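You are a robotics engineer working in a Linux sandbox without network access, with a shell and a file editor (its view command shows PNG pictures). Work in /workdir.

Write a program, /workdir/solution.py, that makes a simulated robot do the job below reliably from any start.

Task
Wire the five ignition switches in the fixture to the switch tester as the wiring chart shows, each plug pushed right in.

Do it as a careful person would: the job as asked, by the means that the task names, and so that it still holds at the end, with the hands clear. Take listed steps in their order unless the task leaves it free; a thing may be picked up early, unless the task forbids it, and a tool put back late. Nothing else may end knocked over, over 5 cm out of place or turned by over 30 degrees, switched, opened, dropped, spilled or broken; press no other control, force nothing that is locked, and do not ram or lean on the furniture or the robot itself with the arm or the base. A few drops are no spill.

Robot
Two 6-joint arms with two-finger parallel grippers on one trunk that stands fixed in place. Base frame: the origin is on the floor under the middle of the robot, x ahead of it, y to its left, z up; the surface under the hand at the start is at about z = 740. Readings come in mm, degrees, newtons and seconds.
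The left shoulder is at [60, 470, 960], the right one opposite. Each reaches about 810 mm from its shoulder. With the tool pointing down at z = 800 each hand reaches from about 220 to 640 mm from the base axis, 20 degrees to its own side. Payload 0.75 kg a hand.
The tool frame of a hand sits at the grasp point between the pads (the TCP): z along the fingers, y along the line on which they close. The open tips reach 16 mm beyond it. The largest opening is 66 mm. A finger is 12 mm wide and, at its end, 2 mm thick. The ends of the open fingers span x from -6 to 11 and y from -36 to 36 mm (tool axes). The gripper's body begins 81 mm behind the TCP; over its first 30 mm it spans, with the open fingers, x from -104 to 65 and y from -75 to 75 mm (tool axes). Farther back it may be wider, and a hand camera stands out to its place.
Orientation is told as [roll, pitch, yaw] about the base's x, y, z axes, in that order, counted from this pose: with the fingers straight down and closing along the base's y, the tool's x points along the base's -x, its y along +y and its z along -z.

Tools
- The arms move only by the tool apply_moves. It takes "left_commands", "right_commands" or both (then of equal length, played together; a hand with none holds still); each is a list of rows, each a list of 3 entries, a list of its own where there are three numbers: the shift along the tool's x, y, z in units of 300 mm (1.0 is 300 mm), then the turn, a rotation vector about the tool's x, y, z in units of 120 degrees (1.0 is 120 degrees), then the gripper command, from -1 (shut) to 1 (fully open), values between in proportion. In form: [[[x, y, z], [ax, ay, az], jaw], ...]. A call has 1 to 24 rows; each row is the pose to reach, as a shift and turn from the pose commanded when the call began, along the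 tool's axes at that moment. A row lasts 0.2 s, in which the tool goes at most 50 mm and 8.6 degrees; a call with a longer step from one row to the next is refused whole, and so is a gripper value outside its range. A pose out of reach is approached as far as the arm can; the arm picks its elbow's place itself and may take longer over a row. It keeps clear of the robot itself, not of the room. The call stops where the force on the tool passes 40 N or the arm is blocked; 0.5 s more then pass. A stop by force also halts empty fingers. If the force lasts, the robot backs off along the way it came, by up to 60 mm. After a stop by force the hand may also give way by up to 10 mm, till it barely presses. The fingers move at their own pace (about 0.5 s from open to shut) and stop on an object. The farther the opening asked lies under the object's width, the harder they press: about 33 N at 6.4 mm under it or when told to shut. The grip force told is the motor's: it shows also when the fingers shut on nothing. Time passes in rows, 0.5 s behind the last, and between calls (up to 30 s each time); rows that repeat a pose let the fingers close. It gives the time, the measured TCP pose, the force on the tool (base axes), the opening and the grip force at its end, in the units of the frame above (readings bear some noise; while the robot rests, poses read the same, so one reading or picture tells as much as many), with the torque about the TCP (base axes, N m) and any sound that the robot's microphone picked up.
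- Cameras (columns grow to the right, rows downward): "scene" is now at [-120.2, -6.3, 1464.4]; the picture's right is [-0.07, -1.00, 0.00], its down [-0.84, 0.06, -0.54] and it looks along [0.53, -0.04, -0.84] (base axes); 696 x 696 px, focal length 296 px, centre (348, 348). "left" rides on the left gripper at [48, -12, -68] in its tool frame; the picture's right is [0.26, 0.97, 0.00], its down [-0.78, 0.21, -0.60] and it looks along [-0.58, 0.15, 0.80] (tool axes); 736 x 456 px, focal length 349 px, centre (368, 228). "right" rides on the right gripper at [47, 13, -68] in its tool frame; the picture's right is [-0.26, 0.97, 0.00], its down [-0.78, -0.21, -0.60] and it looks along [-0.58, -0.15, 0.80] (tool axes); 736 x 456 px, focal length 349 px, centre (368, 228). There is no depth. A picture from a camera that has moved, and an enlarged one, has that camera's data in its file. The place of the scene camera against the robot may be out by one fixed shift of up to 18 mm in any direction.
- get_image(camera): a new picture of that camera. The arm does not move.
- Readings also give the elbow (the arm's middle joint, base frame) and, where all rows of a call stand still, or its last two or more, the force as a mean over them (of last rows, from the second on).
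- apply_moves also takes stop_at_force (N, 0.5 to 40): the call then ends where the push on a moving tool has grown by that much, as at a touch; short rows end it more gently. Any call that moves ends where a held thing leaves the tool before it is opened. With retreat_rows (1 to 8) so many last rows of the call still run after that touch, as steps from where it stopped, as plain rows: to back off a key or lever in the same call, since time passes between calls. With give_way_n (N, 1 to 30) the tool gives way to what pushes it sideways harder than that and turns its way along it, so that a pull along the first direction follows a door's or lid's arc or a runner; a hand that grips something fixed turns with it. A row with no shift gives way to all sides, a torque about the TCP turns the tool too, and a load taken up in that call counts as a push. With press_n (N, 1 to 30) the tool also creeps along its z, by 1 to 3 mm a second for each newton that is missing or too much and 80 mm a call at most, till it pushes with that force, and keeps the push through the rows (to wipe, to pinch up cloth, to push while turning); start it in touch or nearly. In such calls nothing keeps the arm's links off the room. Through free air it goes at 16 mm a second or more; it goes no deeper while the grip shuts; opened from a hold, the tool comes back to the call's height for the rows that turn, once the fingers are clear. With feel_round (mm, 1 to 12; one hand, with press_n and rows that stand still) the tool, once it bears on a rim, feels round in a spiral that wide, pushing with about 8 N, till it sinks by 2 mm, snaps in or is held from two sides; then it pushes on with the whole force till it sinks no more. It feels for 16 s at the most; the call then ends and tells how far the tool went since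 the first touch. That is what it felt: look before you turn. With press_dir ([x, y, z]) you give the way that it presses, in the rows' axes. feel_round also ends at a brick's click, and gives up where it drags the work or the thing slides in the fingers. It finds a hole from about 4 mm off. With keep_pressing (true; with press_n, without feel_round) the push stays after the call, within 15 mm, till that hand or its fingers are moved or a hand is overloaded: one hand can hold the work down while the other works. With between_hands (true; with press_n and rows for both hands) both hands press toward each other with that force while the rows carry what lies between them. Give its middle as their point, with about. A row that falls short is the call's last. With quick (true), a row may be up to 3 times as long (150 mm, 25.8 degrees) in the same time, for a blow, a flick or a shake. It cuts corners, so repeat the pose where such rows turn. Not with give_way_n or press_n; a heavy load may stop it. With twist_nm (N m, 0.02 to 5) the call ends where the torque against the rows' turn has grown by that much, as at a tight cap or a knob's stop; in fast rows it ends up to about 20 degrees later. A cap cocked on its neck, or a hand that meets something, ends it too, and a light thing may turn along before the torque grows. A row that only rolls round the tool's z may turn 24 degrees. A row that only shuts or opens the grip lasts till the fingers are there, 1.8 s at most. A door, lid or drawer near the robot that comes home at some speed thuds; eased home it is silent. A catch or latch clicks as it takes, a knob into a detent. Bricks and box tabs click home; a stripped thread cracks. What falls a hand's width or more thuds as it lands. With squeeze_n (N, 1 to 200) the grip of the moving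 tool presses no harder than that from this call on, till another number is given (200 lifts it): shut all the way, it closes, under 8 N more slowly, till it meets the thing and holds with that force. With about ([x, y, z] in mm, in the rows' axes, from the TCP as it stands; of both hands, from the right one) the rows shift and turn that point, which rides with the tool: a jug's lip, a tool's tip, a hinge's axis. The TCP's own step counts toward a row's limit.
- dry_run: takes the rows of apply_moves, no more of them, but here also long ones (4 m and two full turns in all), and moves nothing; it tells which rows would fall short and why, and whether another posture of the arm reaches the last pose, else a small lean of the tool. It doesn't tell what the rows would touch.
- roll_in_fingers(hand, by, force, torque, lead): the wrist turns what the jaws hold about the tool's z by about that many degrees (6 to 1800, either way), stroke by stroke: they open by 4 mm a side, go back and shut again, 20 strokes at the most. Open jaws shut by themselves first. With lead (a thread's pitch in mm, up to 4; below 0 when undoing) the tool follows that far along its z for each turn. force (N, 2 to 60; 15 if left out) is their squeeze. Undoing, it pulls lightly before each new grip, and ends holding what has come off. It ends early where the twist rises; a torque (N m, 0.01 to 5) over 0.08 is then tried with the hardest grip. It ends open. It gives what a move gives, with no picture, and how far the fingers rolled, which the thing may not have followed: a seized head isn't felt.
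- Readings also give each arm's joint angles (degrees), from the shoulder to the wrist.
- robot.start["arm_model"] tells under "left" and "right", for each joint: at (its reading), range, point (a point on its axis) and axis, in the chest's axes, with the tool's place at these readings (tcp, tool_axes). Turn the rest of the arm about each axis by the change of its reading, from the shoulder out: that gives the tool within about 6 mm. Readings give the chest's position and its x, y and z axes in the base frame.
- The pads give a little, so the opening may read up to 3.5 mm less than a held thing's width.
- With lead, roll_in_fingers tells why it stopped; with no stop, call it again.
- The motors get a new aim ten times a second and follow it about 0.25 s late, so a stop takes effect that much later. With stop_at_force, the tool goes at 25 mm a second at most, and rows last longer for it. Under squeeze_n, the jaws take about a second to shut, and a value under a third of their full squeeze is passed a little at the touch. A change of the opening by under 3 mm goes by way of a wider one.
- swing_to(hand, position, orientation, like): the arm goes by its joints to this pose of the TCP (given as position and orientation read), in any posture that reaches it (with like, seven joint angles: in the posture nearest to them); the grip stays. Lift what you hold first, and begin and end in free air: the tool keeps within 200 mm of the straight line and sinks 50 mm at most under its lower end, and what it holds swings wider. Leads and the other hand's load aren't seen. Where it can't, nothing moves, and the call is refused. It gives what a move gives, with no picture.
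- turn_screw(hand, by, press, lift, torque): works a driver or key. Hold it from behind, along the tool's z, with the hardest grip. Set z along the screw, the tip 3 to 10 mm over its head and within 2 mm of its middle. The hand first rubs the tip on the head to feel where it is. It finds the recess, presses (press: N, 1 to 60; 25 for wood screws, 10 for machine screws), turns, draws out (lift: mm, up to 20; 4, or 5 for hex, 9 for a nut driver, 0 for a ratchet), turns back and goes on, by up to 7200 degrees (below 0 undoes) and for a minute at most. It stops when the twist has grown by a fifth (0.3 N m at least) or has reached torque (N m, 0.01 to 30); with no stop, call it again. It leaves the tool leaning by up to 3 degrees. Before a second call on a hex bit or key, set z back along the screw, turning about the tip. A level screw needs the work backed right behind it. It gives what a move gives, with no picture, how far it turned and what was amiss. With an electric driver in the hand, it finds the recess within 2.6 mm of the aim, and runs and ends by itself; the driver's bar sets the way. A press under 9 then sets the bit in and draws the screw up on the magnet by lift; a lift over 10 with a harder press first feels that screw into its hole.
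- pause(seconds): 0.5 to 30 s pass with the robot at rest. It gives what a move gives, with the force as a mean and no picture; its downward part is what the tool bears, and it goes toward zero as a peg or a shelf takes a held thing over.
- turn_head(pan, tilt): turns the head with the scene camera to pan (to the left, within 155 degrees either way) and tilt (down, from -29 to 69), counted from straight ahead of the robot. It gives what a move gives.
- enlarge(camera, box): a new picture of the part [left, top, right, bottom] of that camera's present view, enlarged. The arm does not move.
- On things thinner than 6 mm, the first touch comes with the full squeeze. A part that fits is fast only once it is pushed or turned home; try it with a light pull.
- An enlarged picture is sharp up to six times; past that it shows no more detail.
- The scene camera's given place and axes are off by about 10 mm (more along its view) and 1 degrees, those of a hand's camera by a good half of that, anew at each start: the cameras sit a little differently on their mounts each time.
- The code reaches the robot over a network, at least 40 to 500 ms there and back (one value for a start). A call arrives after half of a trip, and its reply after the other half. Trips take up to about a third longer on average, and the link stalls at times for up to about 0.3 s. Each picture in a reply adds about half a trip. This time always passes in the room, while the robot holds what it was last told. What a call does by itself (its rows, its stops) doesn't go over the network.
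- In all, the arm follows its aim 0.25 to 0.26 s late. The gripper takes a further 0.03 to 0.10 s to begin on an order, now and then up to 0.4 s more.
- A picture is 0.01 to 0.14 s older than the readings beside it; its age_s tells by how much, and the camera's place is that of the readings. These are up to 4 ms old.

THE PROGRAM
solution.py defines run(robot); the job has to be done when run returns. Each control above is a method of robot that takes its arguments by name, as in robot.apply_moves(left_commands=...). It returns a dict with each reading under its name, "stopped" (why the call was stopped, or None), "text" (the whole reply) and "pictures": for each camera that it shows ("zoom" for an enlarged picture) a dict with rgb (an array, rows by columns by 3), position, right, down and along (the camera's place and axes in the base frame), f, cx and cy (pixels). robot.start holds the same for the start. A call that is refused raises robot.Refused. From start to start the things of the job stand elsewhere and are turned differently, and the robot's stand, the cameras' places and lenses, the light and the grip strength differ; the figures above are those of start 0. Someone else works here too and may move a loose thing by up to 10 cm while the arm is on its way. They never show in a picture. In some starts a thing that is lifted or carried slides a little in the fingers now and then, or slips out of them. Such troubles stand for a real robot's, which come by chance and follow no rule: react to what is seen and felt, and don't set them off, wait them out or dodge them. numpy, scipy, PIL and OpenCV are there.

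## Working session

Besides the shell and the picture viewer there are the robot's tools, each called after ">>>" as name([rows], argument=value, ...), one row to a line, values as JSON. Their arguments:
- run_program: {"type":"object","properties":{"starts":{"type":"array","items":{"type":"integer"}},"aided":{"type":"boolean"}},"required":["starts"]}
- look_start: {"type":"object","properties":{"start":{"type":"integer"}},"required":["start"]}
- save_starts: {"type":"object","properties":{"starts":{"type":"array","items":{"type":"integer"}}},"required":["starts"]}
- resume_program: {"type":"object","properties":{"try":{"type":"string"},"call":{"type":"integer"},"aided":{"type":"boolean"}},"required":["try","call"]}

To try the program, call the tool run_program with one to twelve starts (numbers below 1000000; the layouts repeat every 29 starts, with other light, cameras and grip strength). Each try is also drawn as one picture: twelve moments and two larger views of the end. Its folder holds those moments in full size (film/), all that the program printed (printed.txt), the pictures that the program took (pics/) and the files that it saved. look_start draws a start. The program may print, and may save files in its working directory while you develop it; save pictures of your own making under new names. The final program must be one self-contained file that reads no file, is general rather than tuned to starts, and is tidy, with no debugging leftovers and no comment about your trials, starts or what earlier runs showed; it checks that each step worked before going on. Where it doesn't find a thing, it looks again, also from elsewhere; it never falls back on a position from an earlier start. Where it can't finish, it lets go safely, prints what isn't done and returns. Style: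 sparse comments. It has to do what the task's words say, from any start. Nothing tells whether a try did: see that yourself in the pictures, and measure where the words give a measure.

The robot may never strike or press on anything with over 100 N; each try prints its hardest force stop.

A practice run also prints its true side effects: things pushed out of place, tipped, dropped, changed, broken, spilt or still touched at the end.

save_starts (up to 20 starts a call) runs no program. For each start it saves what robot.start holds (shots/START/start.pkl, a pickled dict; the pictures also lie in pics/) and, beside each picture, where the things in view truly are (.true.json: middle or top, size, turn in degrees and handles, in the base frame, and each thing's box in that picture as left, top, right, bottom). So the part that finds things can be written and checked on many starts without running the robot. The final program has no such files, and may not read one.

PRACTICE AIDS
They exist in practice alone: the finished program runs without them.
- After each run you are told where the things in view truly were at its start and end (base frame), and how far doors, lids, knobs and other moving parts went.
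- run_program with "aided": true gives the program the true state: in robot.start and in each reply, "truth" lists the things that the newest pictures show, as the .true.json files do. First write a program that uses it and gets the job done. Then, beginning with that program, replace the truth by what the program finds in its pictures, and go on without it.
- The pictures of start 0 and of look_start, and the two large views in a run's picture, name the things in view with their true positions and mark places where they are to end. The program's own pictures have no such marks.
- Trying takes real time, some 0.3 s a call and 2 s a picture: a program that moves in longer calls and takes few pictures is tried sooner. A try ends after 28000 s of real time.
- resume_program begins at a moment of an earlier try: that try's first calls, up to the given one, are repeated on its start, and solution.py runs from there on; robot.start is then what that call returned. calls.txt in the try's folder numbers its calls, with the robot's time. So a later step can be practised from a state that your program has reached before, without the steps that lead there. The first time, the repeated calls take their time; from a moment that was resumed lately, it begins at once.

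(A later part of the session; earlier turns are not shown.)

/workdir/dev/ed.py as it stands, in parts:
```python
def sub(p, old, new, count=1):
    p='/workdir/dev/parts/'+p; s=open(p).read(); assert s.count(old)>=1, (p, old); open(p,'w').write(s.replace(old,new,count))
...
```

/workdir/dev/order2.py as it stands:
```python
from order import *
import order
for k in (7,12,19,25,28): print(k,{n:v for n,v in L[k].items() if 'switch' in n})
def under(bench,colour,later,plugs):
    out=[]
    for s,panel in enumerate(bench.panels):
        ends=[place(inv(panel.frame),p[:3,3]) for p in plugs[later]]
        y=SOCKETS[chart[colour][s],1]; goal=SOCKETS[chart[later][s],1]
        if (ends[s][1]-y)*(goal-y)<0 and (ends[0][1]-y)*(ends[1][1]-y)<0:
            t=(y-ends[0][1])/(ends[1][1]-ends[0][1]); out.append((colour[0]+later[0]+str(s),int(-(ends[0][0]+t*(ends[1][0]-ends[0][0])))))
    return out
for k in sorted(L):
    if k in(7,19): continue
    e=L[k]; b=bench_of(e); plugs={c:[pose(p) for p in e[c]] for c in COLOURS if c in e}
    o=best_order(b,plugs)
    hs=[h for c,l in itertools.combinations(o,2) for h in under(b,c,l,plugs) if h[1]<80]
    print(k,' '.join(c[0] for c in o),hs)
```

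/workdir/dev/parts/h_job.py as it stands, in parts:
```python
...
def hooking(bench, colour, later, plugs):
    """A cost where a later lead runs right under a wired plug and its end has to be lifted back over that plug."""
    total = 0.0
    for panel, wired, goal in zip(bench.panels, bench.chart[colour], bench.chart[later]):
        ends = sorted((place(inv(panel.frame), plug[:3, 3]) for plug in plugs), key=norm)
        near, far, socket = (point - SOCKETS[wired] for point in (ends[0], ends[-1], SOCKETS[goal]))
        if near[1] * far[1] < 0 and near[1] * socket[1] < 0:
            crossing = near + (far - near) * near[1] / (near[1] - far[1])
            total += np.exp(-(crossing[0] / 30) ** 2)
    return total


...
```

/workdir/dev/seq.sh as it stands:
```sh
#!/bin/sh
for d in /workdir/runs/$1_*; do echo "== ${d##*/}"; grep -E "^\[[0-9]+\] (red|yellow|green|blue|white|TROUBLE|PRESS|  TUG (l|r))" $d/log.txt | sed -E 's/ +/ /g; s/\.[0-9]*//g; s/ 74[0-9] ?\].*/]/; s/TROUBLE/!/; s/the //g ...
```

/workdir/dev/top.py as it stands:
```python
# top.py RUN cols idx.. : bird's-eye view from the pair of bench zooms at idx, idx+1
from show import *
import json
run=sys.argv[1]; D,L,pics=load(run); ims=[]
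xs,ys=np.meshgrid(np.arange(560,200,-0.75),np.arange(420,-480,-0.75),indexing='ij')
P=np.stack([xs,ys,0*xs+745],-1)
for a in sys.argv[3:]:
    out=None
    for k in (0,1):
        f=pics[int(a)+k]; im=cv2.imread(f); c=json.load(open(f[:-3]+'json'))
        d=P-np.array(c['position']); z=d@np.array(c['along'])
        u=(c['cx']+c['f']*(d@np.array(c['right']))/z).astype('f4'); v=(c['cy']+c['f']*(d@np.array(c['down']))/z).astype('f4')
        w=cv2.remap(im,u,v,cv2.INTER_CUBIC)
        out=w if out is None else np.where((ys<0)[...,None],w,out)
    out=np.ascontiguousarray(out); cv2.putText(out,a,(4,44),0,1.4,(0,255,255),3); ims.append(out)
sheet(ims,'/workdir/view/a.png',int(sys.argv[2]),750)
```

```bash
cd /workdir && cd dev && python3 - <<'EOF'
from ed import *
sub('h_job.py', "(crossing[0] / 40)", "(crossing[0] / 30)")
EOF
cd .. && sh dev/build.sh && python3 dev/final.py && (cd dev; python3 order2.py | grep -E "^[0-9]+ [a-z]" | cut -d'[' -f1 | tr -d ' ' | tr '\n' ' '); echo; grep -E "^\[[0-9]+\] (red|yellow|green|blue|white|  face)" runs/034_start1162/log.txt | awk '!/face/ || (++n%2==0)' | cut -c1-70 | sed -n '3,16p'; sed -n '/^\[44\] yellow/,/^\[57\] yellow/p' runs/034_start1162/log.txt | cut -c1-140
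```

```text
undefined {'hold'}
unused set()
1697 lines; long: []
0wyrbg 1bwyrg 2wybrg 3ybwrg 4ybwrg 5ybgrw 6ybwrg 8brygw 9byrwg 10ybrwg 11ybrgw 12wyrbg 13yrbgw 14ybrwg 15ybwgr 16rybgw 17ybrwg 18rybwg 20ywbrg 21rbygw 22wbryg 23ybrgw 24yrbgw 25rywbg 26brygw 27ygbrw 28yrbgw 
[20]   face 805 446 [ 0.1 -0.   0. ] -0.0
[22] white 0 [444.9 227.6 746.4] 76
[31]   face 805 446 [0.1 0.  0. ] -0.0
[33] white 1 [ 367.6 -284.2  746.4] -100
[42]   face 763 446 [ 0.3 -0.2  0. ] 0.1
[44] yellow 1 [ 516.5 -392.2  746.4] -80
[53]   face 237 446 [-2.2  2.7  0. ] 0.0
[55]   face 692 446 [-4.   2.8 -0. ] -2.0
[57] yellow 0 [362.4 115.9 746.4] 156
[62]   face 661 446 [-4.   2.8 -0. ] -2.0
[64] yellow 0 [355.2 121.1 746.4] 152
[73]   face 661 446 [-4.   2.8 -0. ] -2.0
[75] blue 0 [458.8 327.  746.4] 84
[84]   face 661 446 [-4.   2.8 -0. ] -2.0
[44] yellow 1 [ 516.5 -392.2  746.4] -80
[45]   lying 1.00 76 [ 1.7 -1.2 -1.5] [0.6 2.5 1.9]
[46]   lying 1.00 76 [-0.7  0.8  0.3] [-1.1 -0.1 -0.3]
[46]   grasp 5.6 12 0 18 -6 12 1 0 err [-0.6 -0.5 -2.3] [-6.1 -1.9  2.8]
[46]   down 22.2 err [ 0.1  0.7 -0.1] [-13.7  -3.5  15.7]
[47]   lifted cover 0.00 tail 1.00
[48]   held 58 [ 0.7 -0.   0. ] [ 0.4 -8.5 -0.3] gap 11.9
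[48]   lookouts ('[35. 75.  0.]', 0) ('[35. 95.  0.]', 20)
[50]   held 58 [-0.3  0.1  0.5] [ 0.4 -8.6 -0.7] gap 11.8
[51]   aim [-15.7  -2.8  -1.3] -0.10780244698041144 -0.027244617628617185
[51]   aim [-14.2   0.4  -0.5] -0.10780244698041144 -0.027244617628617185
[51]   enter [-8.1  0.3 -0.6] [-9.  -8.8  3.1]
[51]   push 5 [-6.4  0.3 -0.9] [-10.5  -5.9   0.8] []
[51]   push 9 [-5.   0.3 -0.8] [-16.   -6.5   2.2] []
[51]   push 13 [-2.1  0.4 -0.9] [-18.   -6.6   1.6] []
[51]   push 17 [ 0.3  0.8 -0.8] [-27.1  -9.9   2.9] ['heard: snap']
[51]   more 20 [ 0.4  1.  -1. ] [-27.8  -8.5   4. ] ['heard: snap']
[52]   face 600 354 [ 0.6 -0.3 -0. ] 0.3
[52]   depth white 1.00 79 [-0.2  0.   0. ] [ 0.  -3.5 -0.8]
[53]   face 237 446 [-2.2  2.7  0. ] 0.0
[54]   face 679 446 [-4.   2.8 -0. ] -2.0
[55]   face 692 446 [-4.   2.8 -0. ] -2.0
[55]   depth yellow 1.00 74 [-0.5 -0.  -0. ] [-0.7 -3.7  1.9]
[55]   depth white 0.90 76 [-0.4  0.   0. ] [ 0.7 -3.2  0.3]
[57]   FLIP yellow [ 399.1 -114.8  746.4]
[57] yellow 0 [362.4 115.9 746.4] 156
```

```bash
cd /workdir && cp dev/final_solution.py solution.py && cp solution.py dev/solution_035.py && cp -r dev/parts dev/parts_035 && python3 -c "import solution" && grep -nE "note\(|DEBUG|open\(|FORCE_|sys\." solution.py; diff dev/solution_032.py solution.py; rm -rf __pycache__
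```

```text
1027:    def in_the_open(self, tool, up):
1336:            arm.move(bench.in_the_open(arm.tool, 10), shifted(tool, 50 * Z), shifted(tool, 15 * Z), pace=30)
1454:        way = [] if opening else [self.bench.in_the_open(arm.tool, 40)]
1549a1550,1561
> def hooking(bench, colour, later, plugs):
>     """A cost where a later lead runs right under a wired plug and its end has to be lifted back over that plug."""
>     total = 0.0
>     for panel, wired, goal in zip(bench.panels, bench.chart[colour], bench.chart[later]):
>         ends = sorted((place(inv(panel.frame), plug[:3, 3]) for plug in plugs), key=norm)
>         near, far, socket = (point - SOCKETS[wired] for point in (ends[0], ends[-1], SOCKETS[goal]))
>         if near[1] * far[1] < 0 and near[1] * socket[1] < 0:
>             crossing = near + (far - near) * near[1] / (near[1] - far[1])
>             total += np.exp(-(crossing[0] / 30) ** 2)
>     return total
> 
> 
1551c1563
<     """The order of leads in which the wired ones are least in the way of plugs that still lie."""
---
>     """The order of leads in which the wired ones are least in the way of those that still lie."""
1554c1566
<         total = 0.0
---
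>         total = hooking(bench, colour, later, plugs[later])
1635c1647
<     for _ in range(48):
---
>     for _ in range(60):
1642,1643c1654,1656
<             standing = [(colour, side) for colour, side in unfinished(bench)
<                         if side not in bench.open_ends(colour) and pressed.count((colour, side)) < 2]
---
>             standing = [(colour, side) for colour, side in unfinished(bench) if side not in bench.open_ends(colour)]
>             pressed = [end for end in pressed if end in standing]
>             standing = [end for end in standing if pressed.count(end) < 3]
```

>>> run_program(starts=[3016,3017,3018,3019,3020,3021,3022,3023,3024,3025])

```text
start 3016: the program ran to its end; ended at 480 s after 378 calls; force stops 0; side effects: none; picture: runs/035_start3016/film.png
truly, at the start (base frame, mm): red lead middle [388.0, 70.0, 743.0]; red plug middle [382.0, 342.0, 746.0], turned -105.0 degrees; red plug middle [394.0, -202.0, 746.0], turned -41.0 degrees; yellow lead middle [468.0, -81.0, 743.0]; yellow plug middle [493.0, 190.0, 746.0], turned -77.0 degrees; yellow plug middle [442.0, -351.0, 746.0], turned -170.0 degrees; green lead middle [287.0, 65.0, 743.0]; green plug middle [315.0, 334.0, 746.0], turned -153.0 degrees; green plug middle [278.0, -206.0, 746.0], turned -82.0 degrees; blue lead middle [322.0, -15.0, 743.0]; blue plug middle [271.0, 250.0, 747.0], turned -74.0 degrees; blue plug middle [354.0, -284.0, 746.0], turned -148.0 degrees; white lead middle [436.0, 42.0, 743.0]; white plug middle [446.0, 313.0, 746.0], turned -146.0 degrees; white plug middle [426.0, -230.0, 746.0], turned -51.0 degrees; switch tester middle [588.0, -130.0, 797.0], turned -90.0 degrees
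truly, at the end (base frame, mm): red lead middle [415.0, 84.0, 760.0]; red plug middle [508.0, 284.0, 779.0], turned 86.0 degrees; red plug middle [530.0, -80.0, 780.0], turned 153.0 degrees; yellow lead middle [406.0, 88.0, 760.0]; yellow plug middle [509.0, 234.0, 780.0], turned -136.0 degrees; yellow plug middle [530.0, -30.0, 780.0], turned -91.0 degrees; green lead middle [412.0, 1.0, 762.0]; green plug middle [511.0, 184.0, 779.0], turned -1.0 degrees; green plug middle [530.0, -180.0, 780.0], turned 138.0 degrees; blue lead middle [414.0, -51.0, 759.0]; blue plug middle [513.0, 134.0, 780.0], turned 29.0 degrees; blue plug middle [530.0, -230.0, 780.0], turned 170.0 degrees; white lead middle [405.0, 16.0, 757.0]; white plug middle [514.0, 85.0, 780.0], turned 20.0 degrees; white plug middle [530.0, -130.0, 780.0], turned 97.0 degrees; dial hub middle [383.0, -500.0, 745.0], turned -90.0 degrees
All five switches are wired as the chart shows.

start 3017: the program ran to its end; ended at 439 s after 355 calls; force stops 0; side effects: none; picture: runs/035_start3017/film.png
truly, at the start (base frame, mm): red lead middle [380.0, -11.0, 744.0]; red plug middle [390.0, 260.0, 746.0], turned -100.0 degrees; red plug middle [412.0, -275.0, 746.0], turned -75.0 degrees; yellow lead middle [411.0, -160.0, 743.0]; yellow plug middle [422.0, 110.0, 747.0], turned -86.0 degrees; yellow plug middle [378.0, -430.0, 746.0], turned 134.0 degrees; green lead middle [309.0, -106.0, 743.0]; green plug middle [288.0, 165.0, 746.0], turned -141.0 degrees; green plug middle [330.0, -377.0, 746.0], turned -65.0 degrees; blue lead middle [460.0, 42.0, 743.0]; blue plug middle [448.0, 314.0, 746.0], turned 70.0 degrees; blue plug middle [460.0, -229.0, 746.0], turned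 53.0 degrees; white lead middle [410.0, -29.0, 743.0]; white plug middle [463.0, 237.0, 746.0], turned -118.0 degrees; white plug middle [360.0, -292.0, 746.0], turned -136.0 degrees; switch tester middle [588.0, -180.0, 797.0], turned -90.0 degrees
truly, at the end (base frame, mm): red lead middle [417.0, 38.0, 762.0]; red plug middle [508.0, 242.0, 780.0], turned 90.0 degrees; red plug middle [530.0, -130.0, 780.0], turned 146.0 degrees; yellow lead middle [405.0, 25.0, 762.0]; yellow plug middle [511.0, 192.0, 780.0], turned 134.0 degrees; yellow plug middle [531.0, -80.0, 780.0], turned 179.0 degrees; green lead middle [415.0, -45.0, 765.0]; green plug middle [514.0, 142.0, 780.0], turned 18.0 degrees; green plug middle [530.0, -230.0, 779.0], turned 172.0 degrees; blue lead middle [435.0, -70.0, 758.0]; blue plug middle [516.0, 92.0, 780.0], turned 76.0 degrees; blue plug middle [530.0, -279.0, 780.0], turned -73.0 degrees; white lead middle [417.0, -26.0, 760.0]; white plug middle [519.0, 43.0, 780.0], turned -89.0 degrees; white plug middle [530.0, -180.0, 780.0], turned -90.0 degrees; dial hub middle [383.0, -550.0, 745.0], turned -90.0 degrees
All five switches are wired as the chart shows.

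start 3018: the program ran to its end; ended at 481 s after 379 calls; force stops 0; side effects: none; picture: runs/035_start3018/film.png
truly, at the start (base frame, mm): red lead middle [338.0, -113.0, 743.0]; red plug middle [308.0, 157.0, 746.0], turned -98.0 degrees; red plug middle [367.0, -383.0, 746.0], turned -25.0 degrees; yellow lead middle [465.0, -134.0, 744.0]; yellow plug middle [403.0, 128.0, 747.0], turned -68.0 degrees; yellow plug middle [510.0, -402.0, 746.0], turned -171.0 degrees; green lead middle [263.0, -148.0, 743.0]; green plug middle [275.0, 123.0, 746.0], turned -147.0 degrees; green plug middle [252.0, -420.0, 746.0], turned -72.0 degrees; blue lead middle [427.0, 53.0, 744.0]; blue plug middle [464.0, 319.0, 746.0], turned -40.0 degrees; blue plug middle [410.0, -211.0, 746.0], turned -161.0 degrees; white lead middle [420.0, -46.0, 743.0]; white plug middle [447.0, 221.0, 746.0], turned -25.0 degrees; white plug middle [380.0, -312.0, 746.0], turned -98.0 degrees; switch fixture middle [538.0, 140.0, 797.0], turned -90.0 degrees
truly, at the end (base frame, mm): red lead middle [375.0, 55.0, 758.0]; red plug middle [480.0, 240.0, 779.0], turned 69.0 degrees; red plug middle [479.0, -128.0, 780.0], turned 137.0 degrees; yellow lead middle [384.0, 10.0, 760.0]; yellow plug middle [480.0, 190.0, 780.0], turned -90.0 degrees; yellow plug middle [480.0, -79.0, 780.0], turned 91.0 degrees; green lead middle [372.0, -41.0, 762.0]; green plug middle [480.0, 140.0, 780.0], turned 47.0 degrees; green plug middle [478.0, -228.0, 780.0], turned 97.0 degrees; blue lead middle [381.0, -74.0, 758.0]; blue plug middle [480.0, 90.0, 780.0], turned 71.0 degrees; blue plug middle [477.0, -278.0, 780.0], turned -91.0 degrees; white lead middle [364.0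, -39.0, 757.0]; white plug middle [480.0, 40.0, 780.0], turned -35.0 degrees; white plug middle [478.0, -178.0, 780.0], turned -10.0 degrees; dial hub middle [333.0, -550.0, 745.0], turned -90.0 degrees
Pushing again: the yellow plug at the tester is not right in.
All five switches are wired as the chart shows.

start 3019: the program ran to its end; ended at 554 s after 434 calls; force stops 0; side effects: none; picture: runs/035_start3019/film.png
truly, at the start (base frame, mm): red lead middle [375.0, -166.0, 743.0]; red plug middle [335.0, 103.0, 746.0], turned -90.0 degrees; red plug middle [422.0, -434.0, 746.0], turned -48.0 degrees; yellow lead middle [457.0, -110.0, 743.0]; yellow plug middle [443.0, 162.0, 746.0], turned -25.0 degrees; yellow plug middle [471.0, -381.0, 746.0], turned 180.0 degrees; green lead middle [298.0, -98.0, 743.0]; green plug middle [316.0, 173.0, 746.0], turned -167.0 degrees; green plug middle [280.0, -369.0, 746.0], turned -109.0 degrees; blue lead middle [402.0, 72.0, 743.0]; blue plug middle [395.0, 343.0, 746.0], turned 84.0 degrees; blue plug middle [440.0, -194.0, 746.0], turned 164.0 degrees; white lead middle [365.0, -17.0, 744.0]; white plug middle [325.0, 250.0, 746.0], turned -116.0 degrees; white plug middle [402.0, -282.0, 747.0], turned -80.0 degrees; switch fixture middle [526.0, 145.0, 797.0], turned -91.0 degrees
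truly, at the end (base frame, mm): red lead middle [373.0, 52.0, 758.0]; red plug middle [470.0, 246.0, 780.0], turned 85.0 degrees; red plug middle [481.0, -130.0, 780.0], turned 124.0 degrees; yellow lead middle [367.0, 24.0, 762.0]; yellow plug middle [469.0, 196.0, 780.0], turned -91.0 degrees; yellow plug middle [480.0, -80.0, 780.0], turned 139.0 degrees; green lead middle [370.0, -48.0, 760.0]; green plug middle [468.0, 146.0, 780.0], turned -26.0 degrees; green plug middle [481.0, -230.0, 780.0], turned 86.0 degrees; blue lead middle [378.0, -77.0, 758.0]; blue plug middle [467.0, 96.0, 780.0], turned 11.0 degrees; blue plug middle [481.0, -280.0, 780.0], turned -90.0 degrees; white lead middle [368.0, -36.0, 757.0]; white plug middle [466.0, 46.0, 780.0], turned 16.0 degrees; white plug middle [481.0, -180.0, 779.0], turned -90.0 degrees; dial hub middle [333.0, -550.0, 745.0], turned -90.0 degrees
Pushing again: the red plug at the tester is not right in.
Trying again: another lead lies over the red plug.
All five switches are wired as the chart shows.

start 3020: the program ran to its end; ended at 583 s after 384 calls; force stops 0; side effects: none; picture: runs/035_start3020/film.png
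truly, at the start (base frame, mm): red lead middle [315.0, -64.0, 744.0]; red plug middle [391.0, 196.0, 747.0], turned -104.0 degrees; red plug middle [263.0, -325.0, 746.0], turned -160.0 degrees; yellow lead middle [450.0, -6.0, 743.0]; yellow plug middle [466.0, 265.0, 746.0], turned -61.0 degrees; yellow plug middle [418.0, -275.0, 746.0], turned -131.0 degrees; green lead middle [313.0, 22.0, 743.0]; green plug middle [309.0, 294.0, 746.0], turned 118.0 degrees; green plug middle [318.0, -250.0, 746.0], turned -87.0 degrees; blue lead middle [428.0, 82.0, 744.0]; blue plug middle [406.0, 353.0, 746.0], turned -43.0 degrees; blue plug middle [450.0, -188.0, 746.0], turned -94.0 degrees; white lead middle [371.0, 45.0, 743.0]; white plug middle [366.0, 314.0, 746.0], turned -115.0 degrees; white plug middle [367.0, -225.0, 746.0], turned -83.0 degrees; switch tester middle [588.0, -130.0, 797.0], turned -90.0 degrees
truly, at the end (base frame, mm): red lead middle [416.0, 89.0, 760.0]; red plug middle [519.0, 280.0, 780.0], turned 92.0 degrees; red plug middle [530.0, -80.0, 779.0], turned 141.0 degrees; yellow lead middle [406.0, 89.0, 760.0]; yellow plug middle [521.0, 230.0, 780.0], turned -88.0 degrees; yellow plug middle [530.0, -30.0, 780.0], turned -90.0 degrees; green lead middle [418.0, 1.0, 762.0]; green plug middle [524.0, 180.0, 780.0], turned 78.0 degrees; green plug middle [531.0, -180.0, 780.0], turned 82.0 degrees; blue lead middle [422.0, -53.0, 755.0]; blue plug middle [526.0, 130.0, 780.0], turned 69.0 degrees; blue plug middle [531.0, -230.0, 780.0], turned 144.0 degrees; white lead middle [397.0, -24.0, 756.0]; white plug middle [528.0, 80.0, 780.0], turned 82.0 degrees; white plug middle [530.0, -130.0, 780.0], turned 157.0 degrees; dial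 hub middle [383.0, -500.0, 745.0], turned -90.0 degrees
Pushing again: the green plug at the tester is not right in.
All five switches are wired as the chart shows.

start 3021: the program ran to its end; ended at 474 s after 387 calls; force stops 0; side effects: none; picture: runs/035_start3021/film.png
truly, at the start (base frame, mm): red lead middle [430.0, -43.0, 744.0]; red plug middle [344.0, 204.0, 746.0], turned -44.0 degrees; red plug middle [420.0, -305.0, 746.0], turned 12.0 degrees; yellow lead middle [486.0, 59.0, 743.0]; yellow plug middle [474.0, 330.0, 746.0], turned -27.0 degrees; yellow plug middle [498.0, -213.0, 746.0], turned -180.0 degrees; green lead middle [322.0, -96.0, 743.0]; green plug middle [333.0, 164.0, 747.0], turned -110.0 degrees; green plug middle [338.0, -363.0, 746.0], turned -70.0 degrees; blue lead middle [399.0, 74.0, 743.0]; blue plug middle [406.0, 333.0, 746.0], turned -113.0 degrees; blue plug middle [402.0, -186.0, 746.0], turned -107.0 degrees; white lead middle [312.0, 68.0, 744.0]; white plug middle [304.0, 336.0, 746.0], turned -143.0 degrees; white plug middle [305.0, -200.0, 746.0], turned -69.0 degrees; switch fixture middle [575.0, 198.0, 797.0], turned -84.0 degrees
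truly, at the end (base frame, mm): red lead middle [424.0, 82.0, 758.0]; red plug middle [508.0, 291.0, 780.0], turned -145.0 degrees; red plug middle [530.0, -80.0, 779.0], turned 165.0 degrees; yellow lead middle [414.0, 62.0, 756.0]; yellow plug middle [513.0, 242.0, 780.0], turned -23.0 degrees; yellow plug middle [531.0, -30.0, 780.0], turned -96.0 degrees; green lead middle [419.0, 10.0, 763.0]; green plug middle [518.0, 192.0, 779.0], turned 24.0 degrees; green plug middle [531.0, -180.0, 780.0], turned 98.0 degrees; blue lead middle [430.0, -31.0, 756.0]; blue plug middle [522.0, 142.0, 780.0], turned 61.0 degrees; blue plug middle [531.0, -230.0, 780.0], turned 105.0 degrees; white lead middle [412.0, 23.0, 762.0]; white plug middle [528.0, 93.0, 780.0], turned 79.0 degrees; white plug middle [531.0, -130.0, 780.0], turned -90.0 degrees; dial hub middle [383.0, -500.0, 745.0], turned -90.0 degrees
Pushing again: the green plug at the tester is not right in.
All five switches are wired as the chart shows.

start 3022: the program ran to its end; ended at 534 s after 406 calls; force stops 0; side effects: none; picture: runs/035_start3022/film.png
truly, at the start (base frame, mm): red lead middle [354.0, -59.0, 744.0]; red plug middle [403.0, 209.0, 746.0], turned -107.0 degrees; red plug middle [311.0, -327.0, 746.0], turned 62.0 degrees; yellow lead middle [471.0, -38.0, 743.0]; yellow plug middle [493.0, 233.0, 746.0], turned -76.0 degrees; yellow plug middle [449.0, -309.0, 746.0], turned -169.0 degrees; green lead middle [308.0, 50.0, 743.0]; green plug middle [307.0, 322.0, 746.0], turned -155.0 degrees; green plug middle [308.0, -222.0, 746.0], turned -100.0 degrees; blue lead middle [423.0, 89.0, 743.0]; blue plug middle [419.0, 361.0, 746.0], turned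 -36.0 degrees; blue plug middle [427.0, -182.0, 746.0], turned -125.0 degrees; white lead middle [369.0, 37.0, 743.0]; white plug middle [371.0, 306.0, 746.0], turned -107.0 degrees; white plug middle [364.0, -233.0, 746.0], turned -81.0 degrees; switch tester middle [588.0, -80.0, 797.0], turned -90.0 degrees
truly, at the end (base frame, mm): red lead middle [408.0, 139.0, 755.0]; red plug middle [505.0, 320.0, 779.0], turned 82.0 degrees; red plug middle [530.0, -30.0, 779.0], turned -101.0 degrees; yellow lead middle [412.0, 94.0, 762.0]; yellow plug middle [509.0, 270.0, 780.0], turned -85.0 degrees; yellow plug middle [531.0, 20.0, 780.0], turned -90.0 degrees; green lead middle [407.0, 41.0, 759.0]; green plug middle [512.0, 220.0, 779.0], turned -4.0 degrees; green plug middle [530.0, -130.0, 780.0], turned 159.0 degrees; blue lead middle [420.0, 10.0, 756.0]; blue plug middle [515.0, 170.0, 780.0], turned -12.0 degrees; blue plug middle [530.0, -180.0, 780.0], turned 172.0 degrees; white lead middle [393.0, 24.0, 755.0]; white plug middle [519.0, 121.0, 779.0], turned 18.0 degrees; white plug middle [530.0, -80.0, 780.0], turned 99.0 degrees; dial hub middle [383.0, -450.0, 745.0], turned -90.0 degrees
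Trying again: the yellow plug lies badly in the fingers.
All five switches are wired as the chart shows.

start 3023: the program ran to its end; ended at 518 s after 360 calls; force stops 0; side effects: none; picture: runs/035_start3023/film.png
truly, at the start (base frame, mm): red lead middle [395.0, -16.0, 744.0]; red plug middle [382.0, 255.0, 746.0], turned 133.0 degrees; red plug middle [392.0, -287.0, 746.0], turned 64.0 degrees; yellow lead middle [486.0, 96.0, 744.0]; yellow plug middle [475.0, 368.0, 746.0], turned 119.0 degrees; yellow plug middle [505.0, -175.0, 746.0], turned 37.0 degrees; green lead middle [326.0, -34.0, 743.0]; green plug middle [294.0, 236.0, 746.0], turned -137.0 degrees; green plug middle [359.0, -303.0, 746.0], turned -57.0 degrees; blue lead middle [489.0, 41.0, 743.0]; blue plug middle [505.0, 308.0, 746.0], turned -98.0 degrees; blue plug middle [433.0, -223.0, 746.0], turned 17.0 degrees; white lead middle [408.0, 87.0, 744.0]; white plug middle [398.0, 357.0, 746.0], turned -62.0 degrees; white plug middle [428.0, -179.0, 746.0], turned 178.0 degrees; switch tester middle [588.0, -80.0, 797.0], turned -90.0 degrees
truly, at the end (base frame, mm): red lead middle [413.0, 134.0, 759.0]; red plug middle [517.0, 313.0, 779.0], turned 77.0 degrees; red plug middle [531.0, -30.0, 780.0], turned -90.0 degrees; yellow lead middle [409.0, 96.0, 759.0]; yellow plug middle [517.0, 263.0, 780.0], turned -88.0 degrees; yellow plug middle [530.0, 20.0, 780.0], turned -91.0 degrees; green lead middle [410.0, 41.0, 761.0]; green plug middle [518.0, 213.0, 779.0], turned 3.0 degrees; green plug middle [531.0, -130.0, 780.0], turned 94.0 degrees; blue lead middle [420.0, 7.0, 755.0]; blue plug middle [518.0, 163.0, 779.0], turned 20.0 degrees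; blue plug middle [531.0, -180.0, 780.0], turned 101.0 degrees; white lead middle [400.0, 44.0, 755.0]; white plug middle [519.0, 113.0, 780.0], turned 22.0 degrees; white plug middle [530.0, -80.0, 780.0], turned 174.0 degrees; dial hub middle [383.0, -450.0, 745.0], turned -90.0 degrees
All five switches are wired as the chart shows.

start 3024: the program ran to its end; ended at 777 s after 585 calls; force stops 0; side effects: none; picture: runs/035_start3024/film.png
truly, at the start (base frame, mm): red lead middle [361.0, -107.0, 744.0]; red plug middle [339.0, 163.0, 746.0], turned 67.0 degrees; red plug middle [402.0, -376.0, 746.0], turned -93.0 degrees; yellow lead middle [392.0, -140.0, 744.0]; yellow plug middle [382.0, 127.0, 747.0], turned -81.0 degrees; yellow plug middle [363.0, -406.0, 746.0], turned 1.0 degrees; green lead middle [288.0, 6.0, 743.0]; green plug middle [328.0, 275.0, 746.0], turned -154.0 degrees; green plug middle [248.0, -263.0, 746.0], turned -78.0 degrees; blue lead middle [414.0, 57.0, 744.0]; blue plug middle [428.0, 327.0, 746.0], turned -75.0 degrees; blue plug middle [441.0, -209.0, 747.0], turned -67.0 degrees; white lead middle [224.0, -82.0, 743.0]; white plug middle [226.0, 190.0, 746.0], turned -144.0 degrees; white plug middle [221.0, -354.0, 746.0], turned -50.0 degrees; switch fixture middle [498.0, 120.0, 797.0], turned -92.0 degrees
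truly, at the end (base frame, mm): red lead middle [355.0, 41.0, 755.0]; red plug middle [444.0, 221.0, 780.0], turned -1.0 degrees; red plug middle [480.0, -130.0, 779.0], turned 161.0 degrees; yellow lead middle [405.0, -23.0, 767.0]; yellow plug middle [442.0, 170.0, 780.0], turned 92.0 degrees; yellow plug middle [480.0, -80.0, 780.0], turned 87.0 degrees; green lead middle [352.0, -52.0, 757.0]; green plug middle [441.0, 122.0, 780.0], turned 13.0 degrees; green plug middle [480.0, -230.0, 780.0], turned 180.0 degrees; blue lead middle [386.0, -69.0, 761.0]; blue plug middle [439.0, 72.0, 779.0], turned -30.0 degrees; blue plug middle [480.0, -279.0, 780.0], turned 87.0 degrees; white lead middle [326.0, -80.0, 756.0]; white plug middle [438.0, 22.0, 779.0], turned 10.0 degrees; white plug middle [480.0, -180.0, 780.0], turned 139.0 degrees; dial hub middle [333.0, -550.0, 745.0], turned -90.0 degrees
Trying again: the yellow plug has to be picked up anew.
Trying again: the white plug lies badly in the fingers.
All five switches are wired as the chart shows.

start 3025: the program ran to its end; ended at 562 s after 379 calls; force stops 0; side effects: none; picture: runs/035_start3025/film.png
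truly, at the start (base frame, mm): red lead middle [400.0, 47.0, 743.0]; red plug middle [398.0, 319.0, 746.0], turned -106.0 degrees; red plug middle [401.0, -224.0, 746.0], turned -42.0 degrees; yellow lead middle [372.0, -80.0, 743.0]; yellow plug middle [361.0, 192.0, 746.0], turned -69.0 degrees; yellow plug middle [383.0, -351.0, 746.0], turned -162.0 degrees; green lead middle [314.0, -26.0, 743.0]; green plug middle [318.0, 245.0, 746.0], turned -146.0 degrees; green plug middle [309.0, -298.0, 746.0], turned -71.0 degrees; blue lead middle [433.0, 113.0, 743.0]; blue plug middle [433.0, 385.0, 746.0], turned -61.0 degrees; blue plug middle [434.0, -159.0, 746.0], turned -103.0 degrees; white lead middle [345.0, 58.0, 743.0]; white plug middle [343.0, 330.0, 746.0], turned -143.0 degrees; white plug middle [347.0, -213.0, 746.0], turned -49.0 degrees; switch fixture middle [561.0, 196.0, 797.0], turned -89.0 degrees
truly, at the end (base frame, mm): red lead middle [414.0, 102.0, 758.0]; red plug middle [502.0, 296.0, 780.0], turned 84.0 degrees; red plug middle [530.0, -80.0, 780.0], turned 122.0 degrees; yellow lead middle [391.0, 96.0, 756.0]; yellow plug middle [503.0, 246.0, 780.0], turned 90.0 degrees; yellow plug middle [531.0, -30.0, 780.0], turned -96.0 degrees; green lead middle [412.0, 6.0, 762.0]; green plug middle [503.0, 196.0, 779.0], turned 0.0 degrees; green plug middle [530.0, -180.0, 780.0], turned 140.0 degrees; blue lead middle [416.0, -39.0, 757.0]; blue plug middle [504.0, 146.0, 780.0], turned 31.0 degrees; blue plug middle [530.0, -230.0, 780.0], turned -91.0 degrees; white lead middle [387.0, -16.0, 756.0]; white plug middle [504.0, 96.0, 780.0], turned 33.0 degrees; white plug middle [530.0, -130.0, 780.0], turned 163.0 degrees; dial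 hub middle [383.0, -500.0, 745.0], turned -90.0 degrees
All five switches are wired as the chart shows.
```

```bash
cd /workdir; python3 - <<'EOF'
import glob,cv2,numpy as np
rows=[]
for s in (3018,3024):
    fs=sorted(glob.glob(f'runs/035_start{s}/pics/*_zoom.png'))[-2:]
    rows.append(np.hstack([cv2.resize(cv2.imread(f),(640,640))[130:560] for f in fs]))
cv2.imwrite('view/end035.png',np.vstack(rows))
EOF
```

```text
(no output)
```

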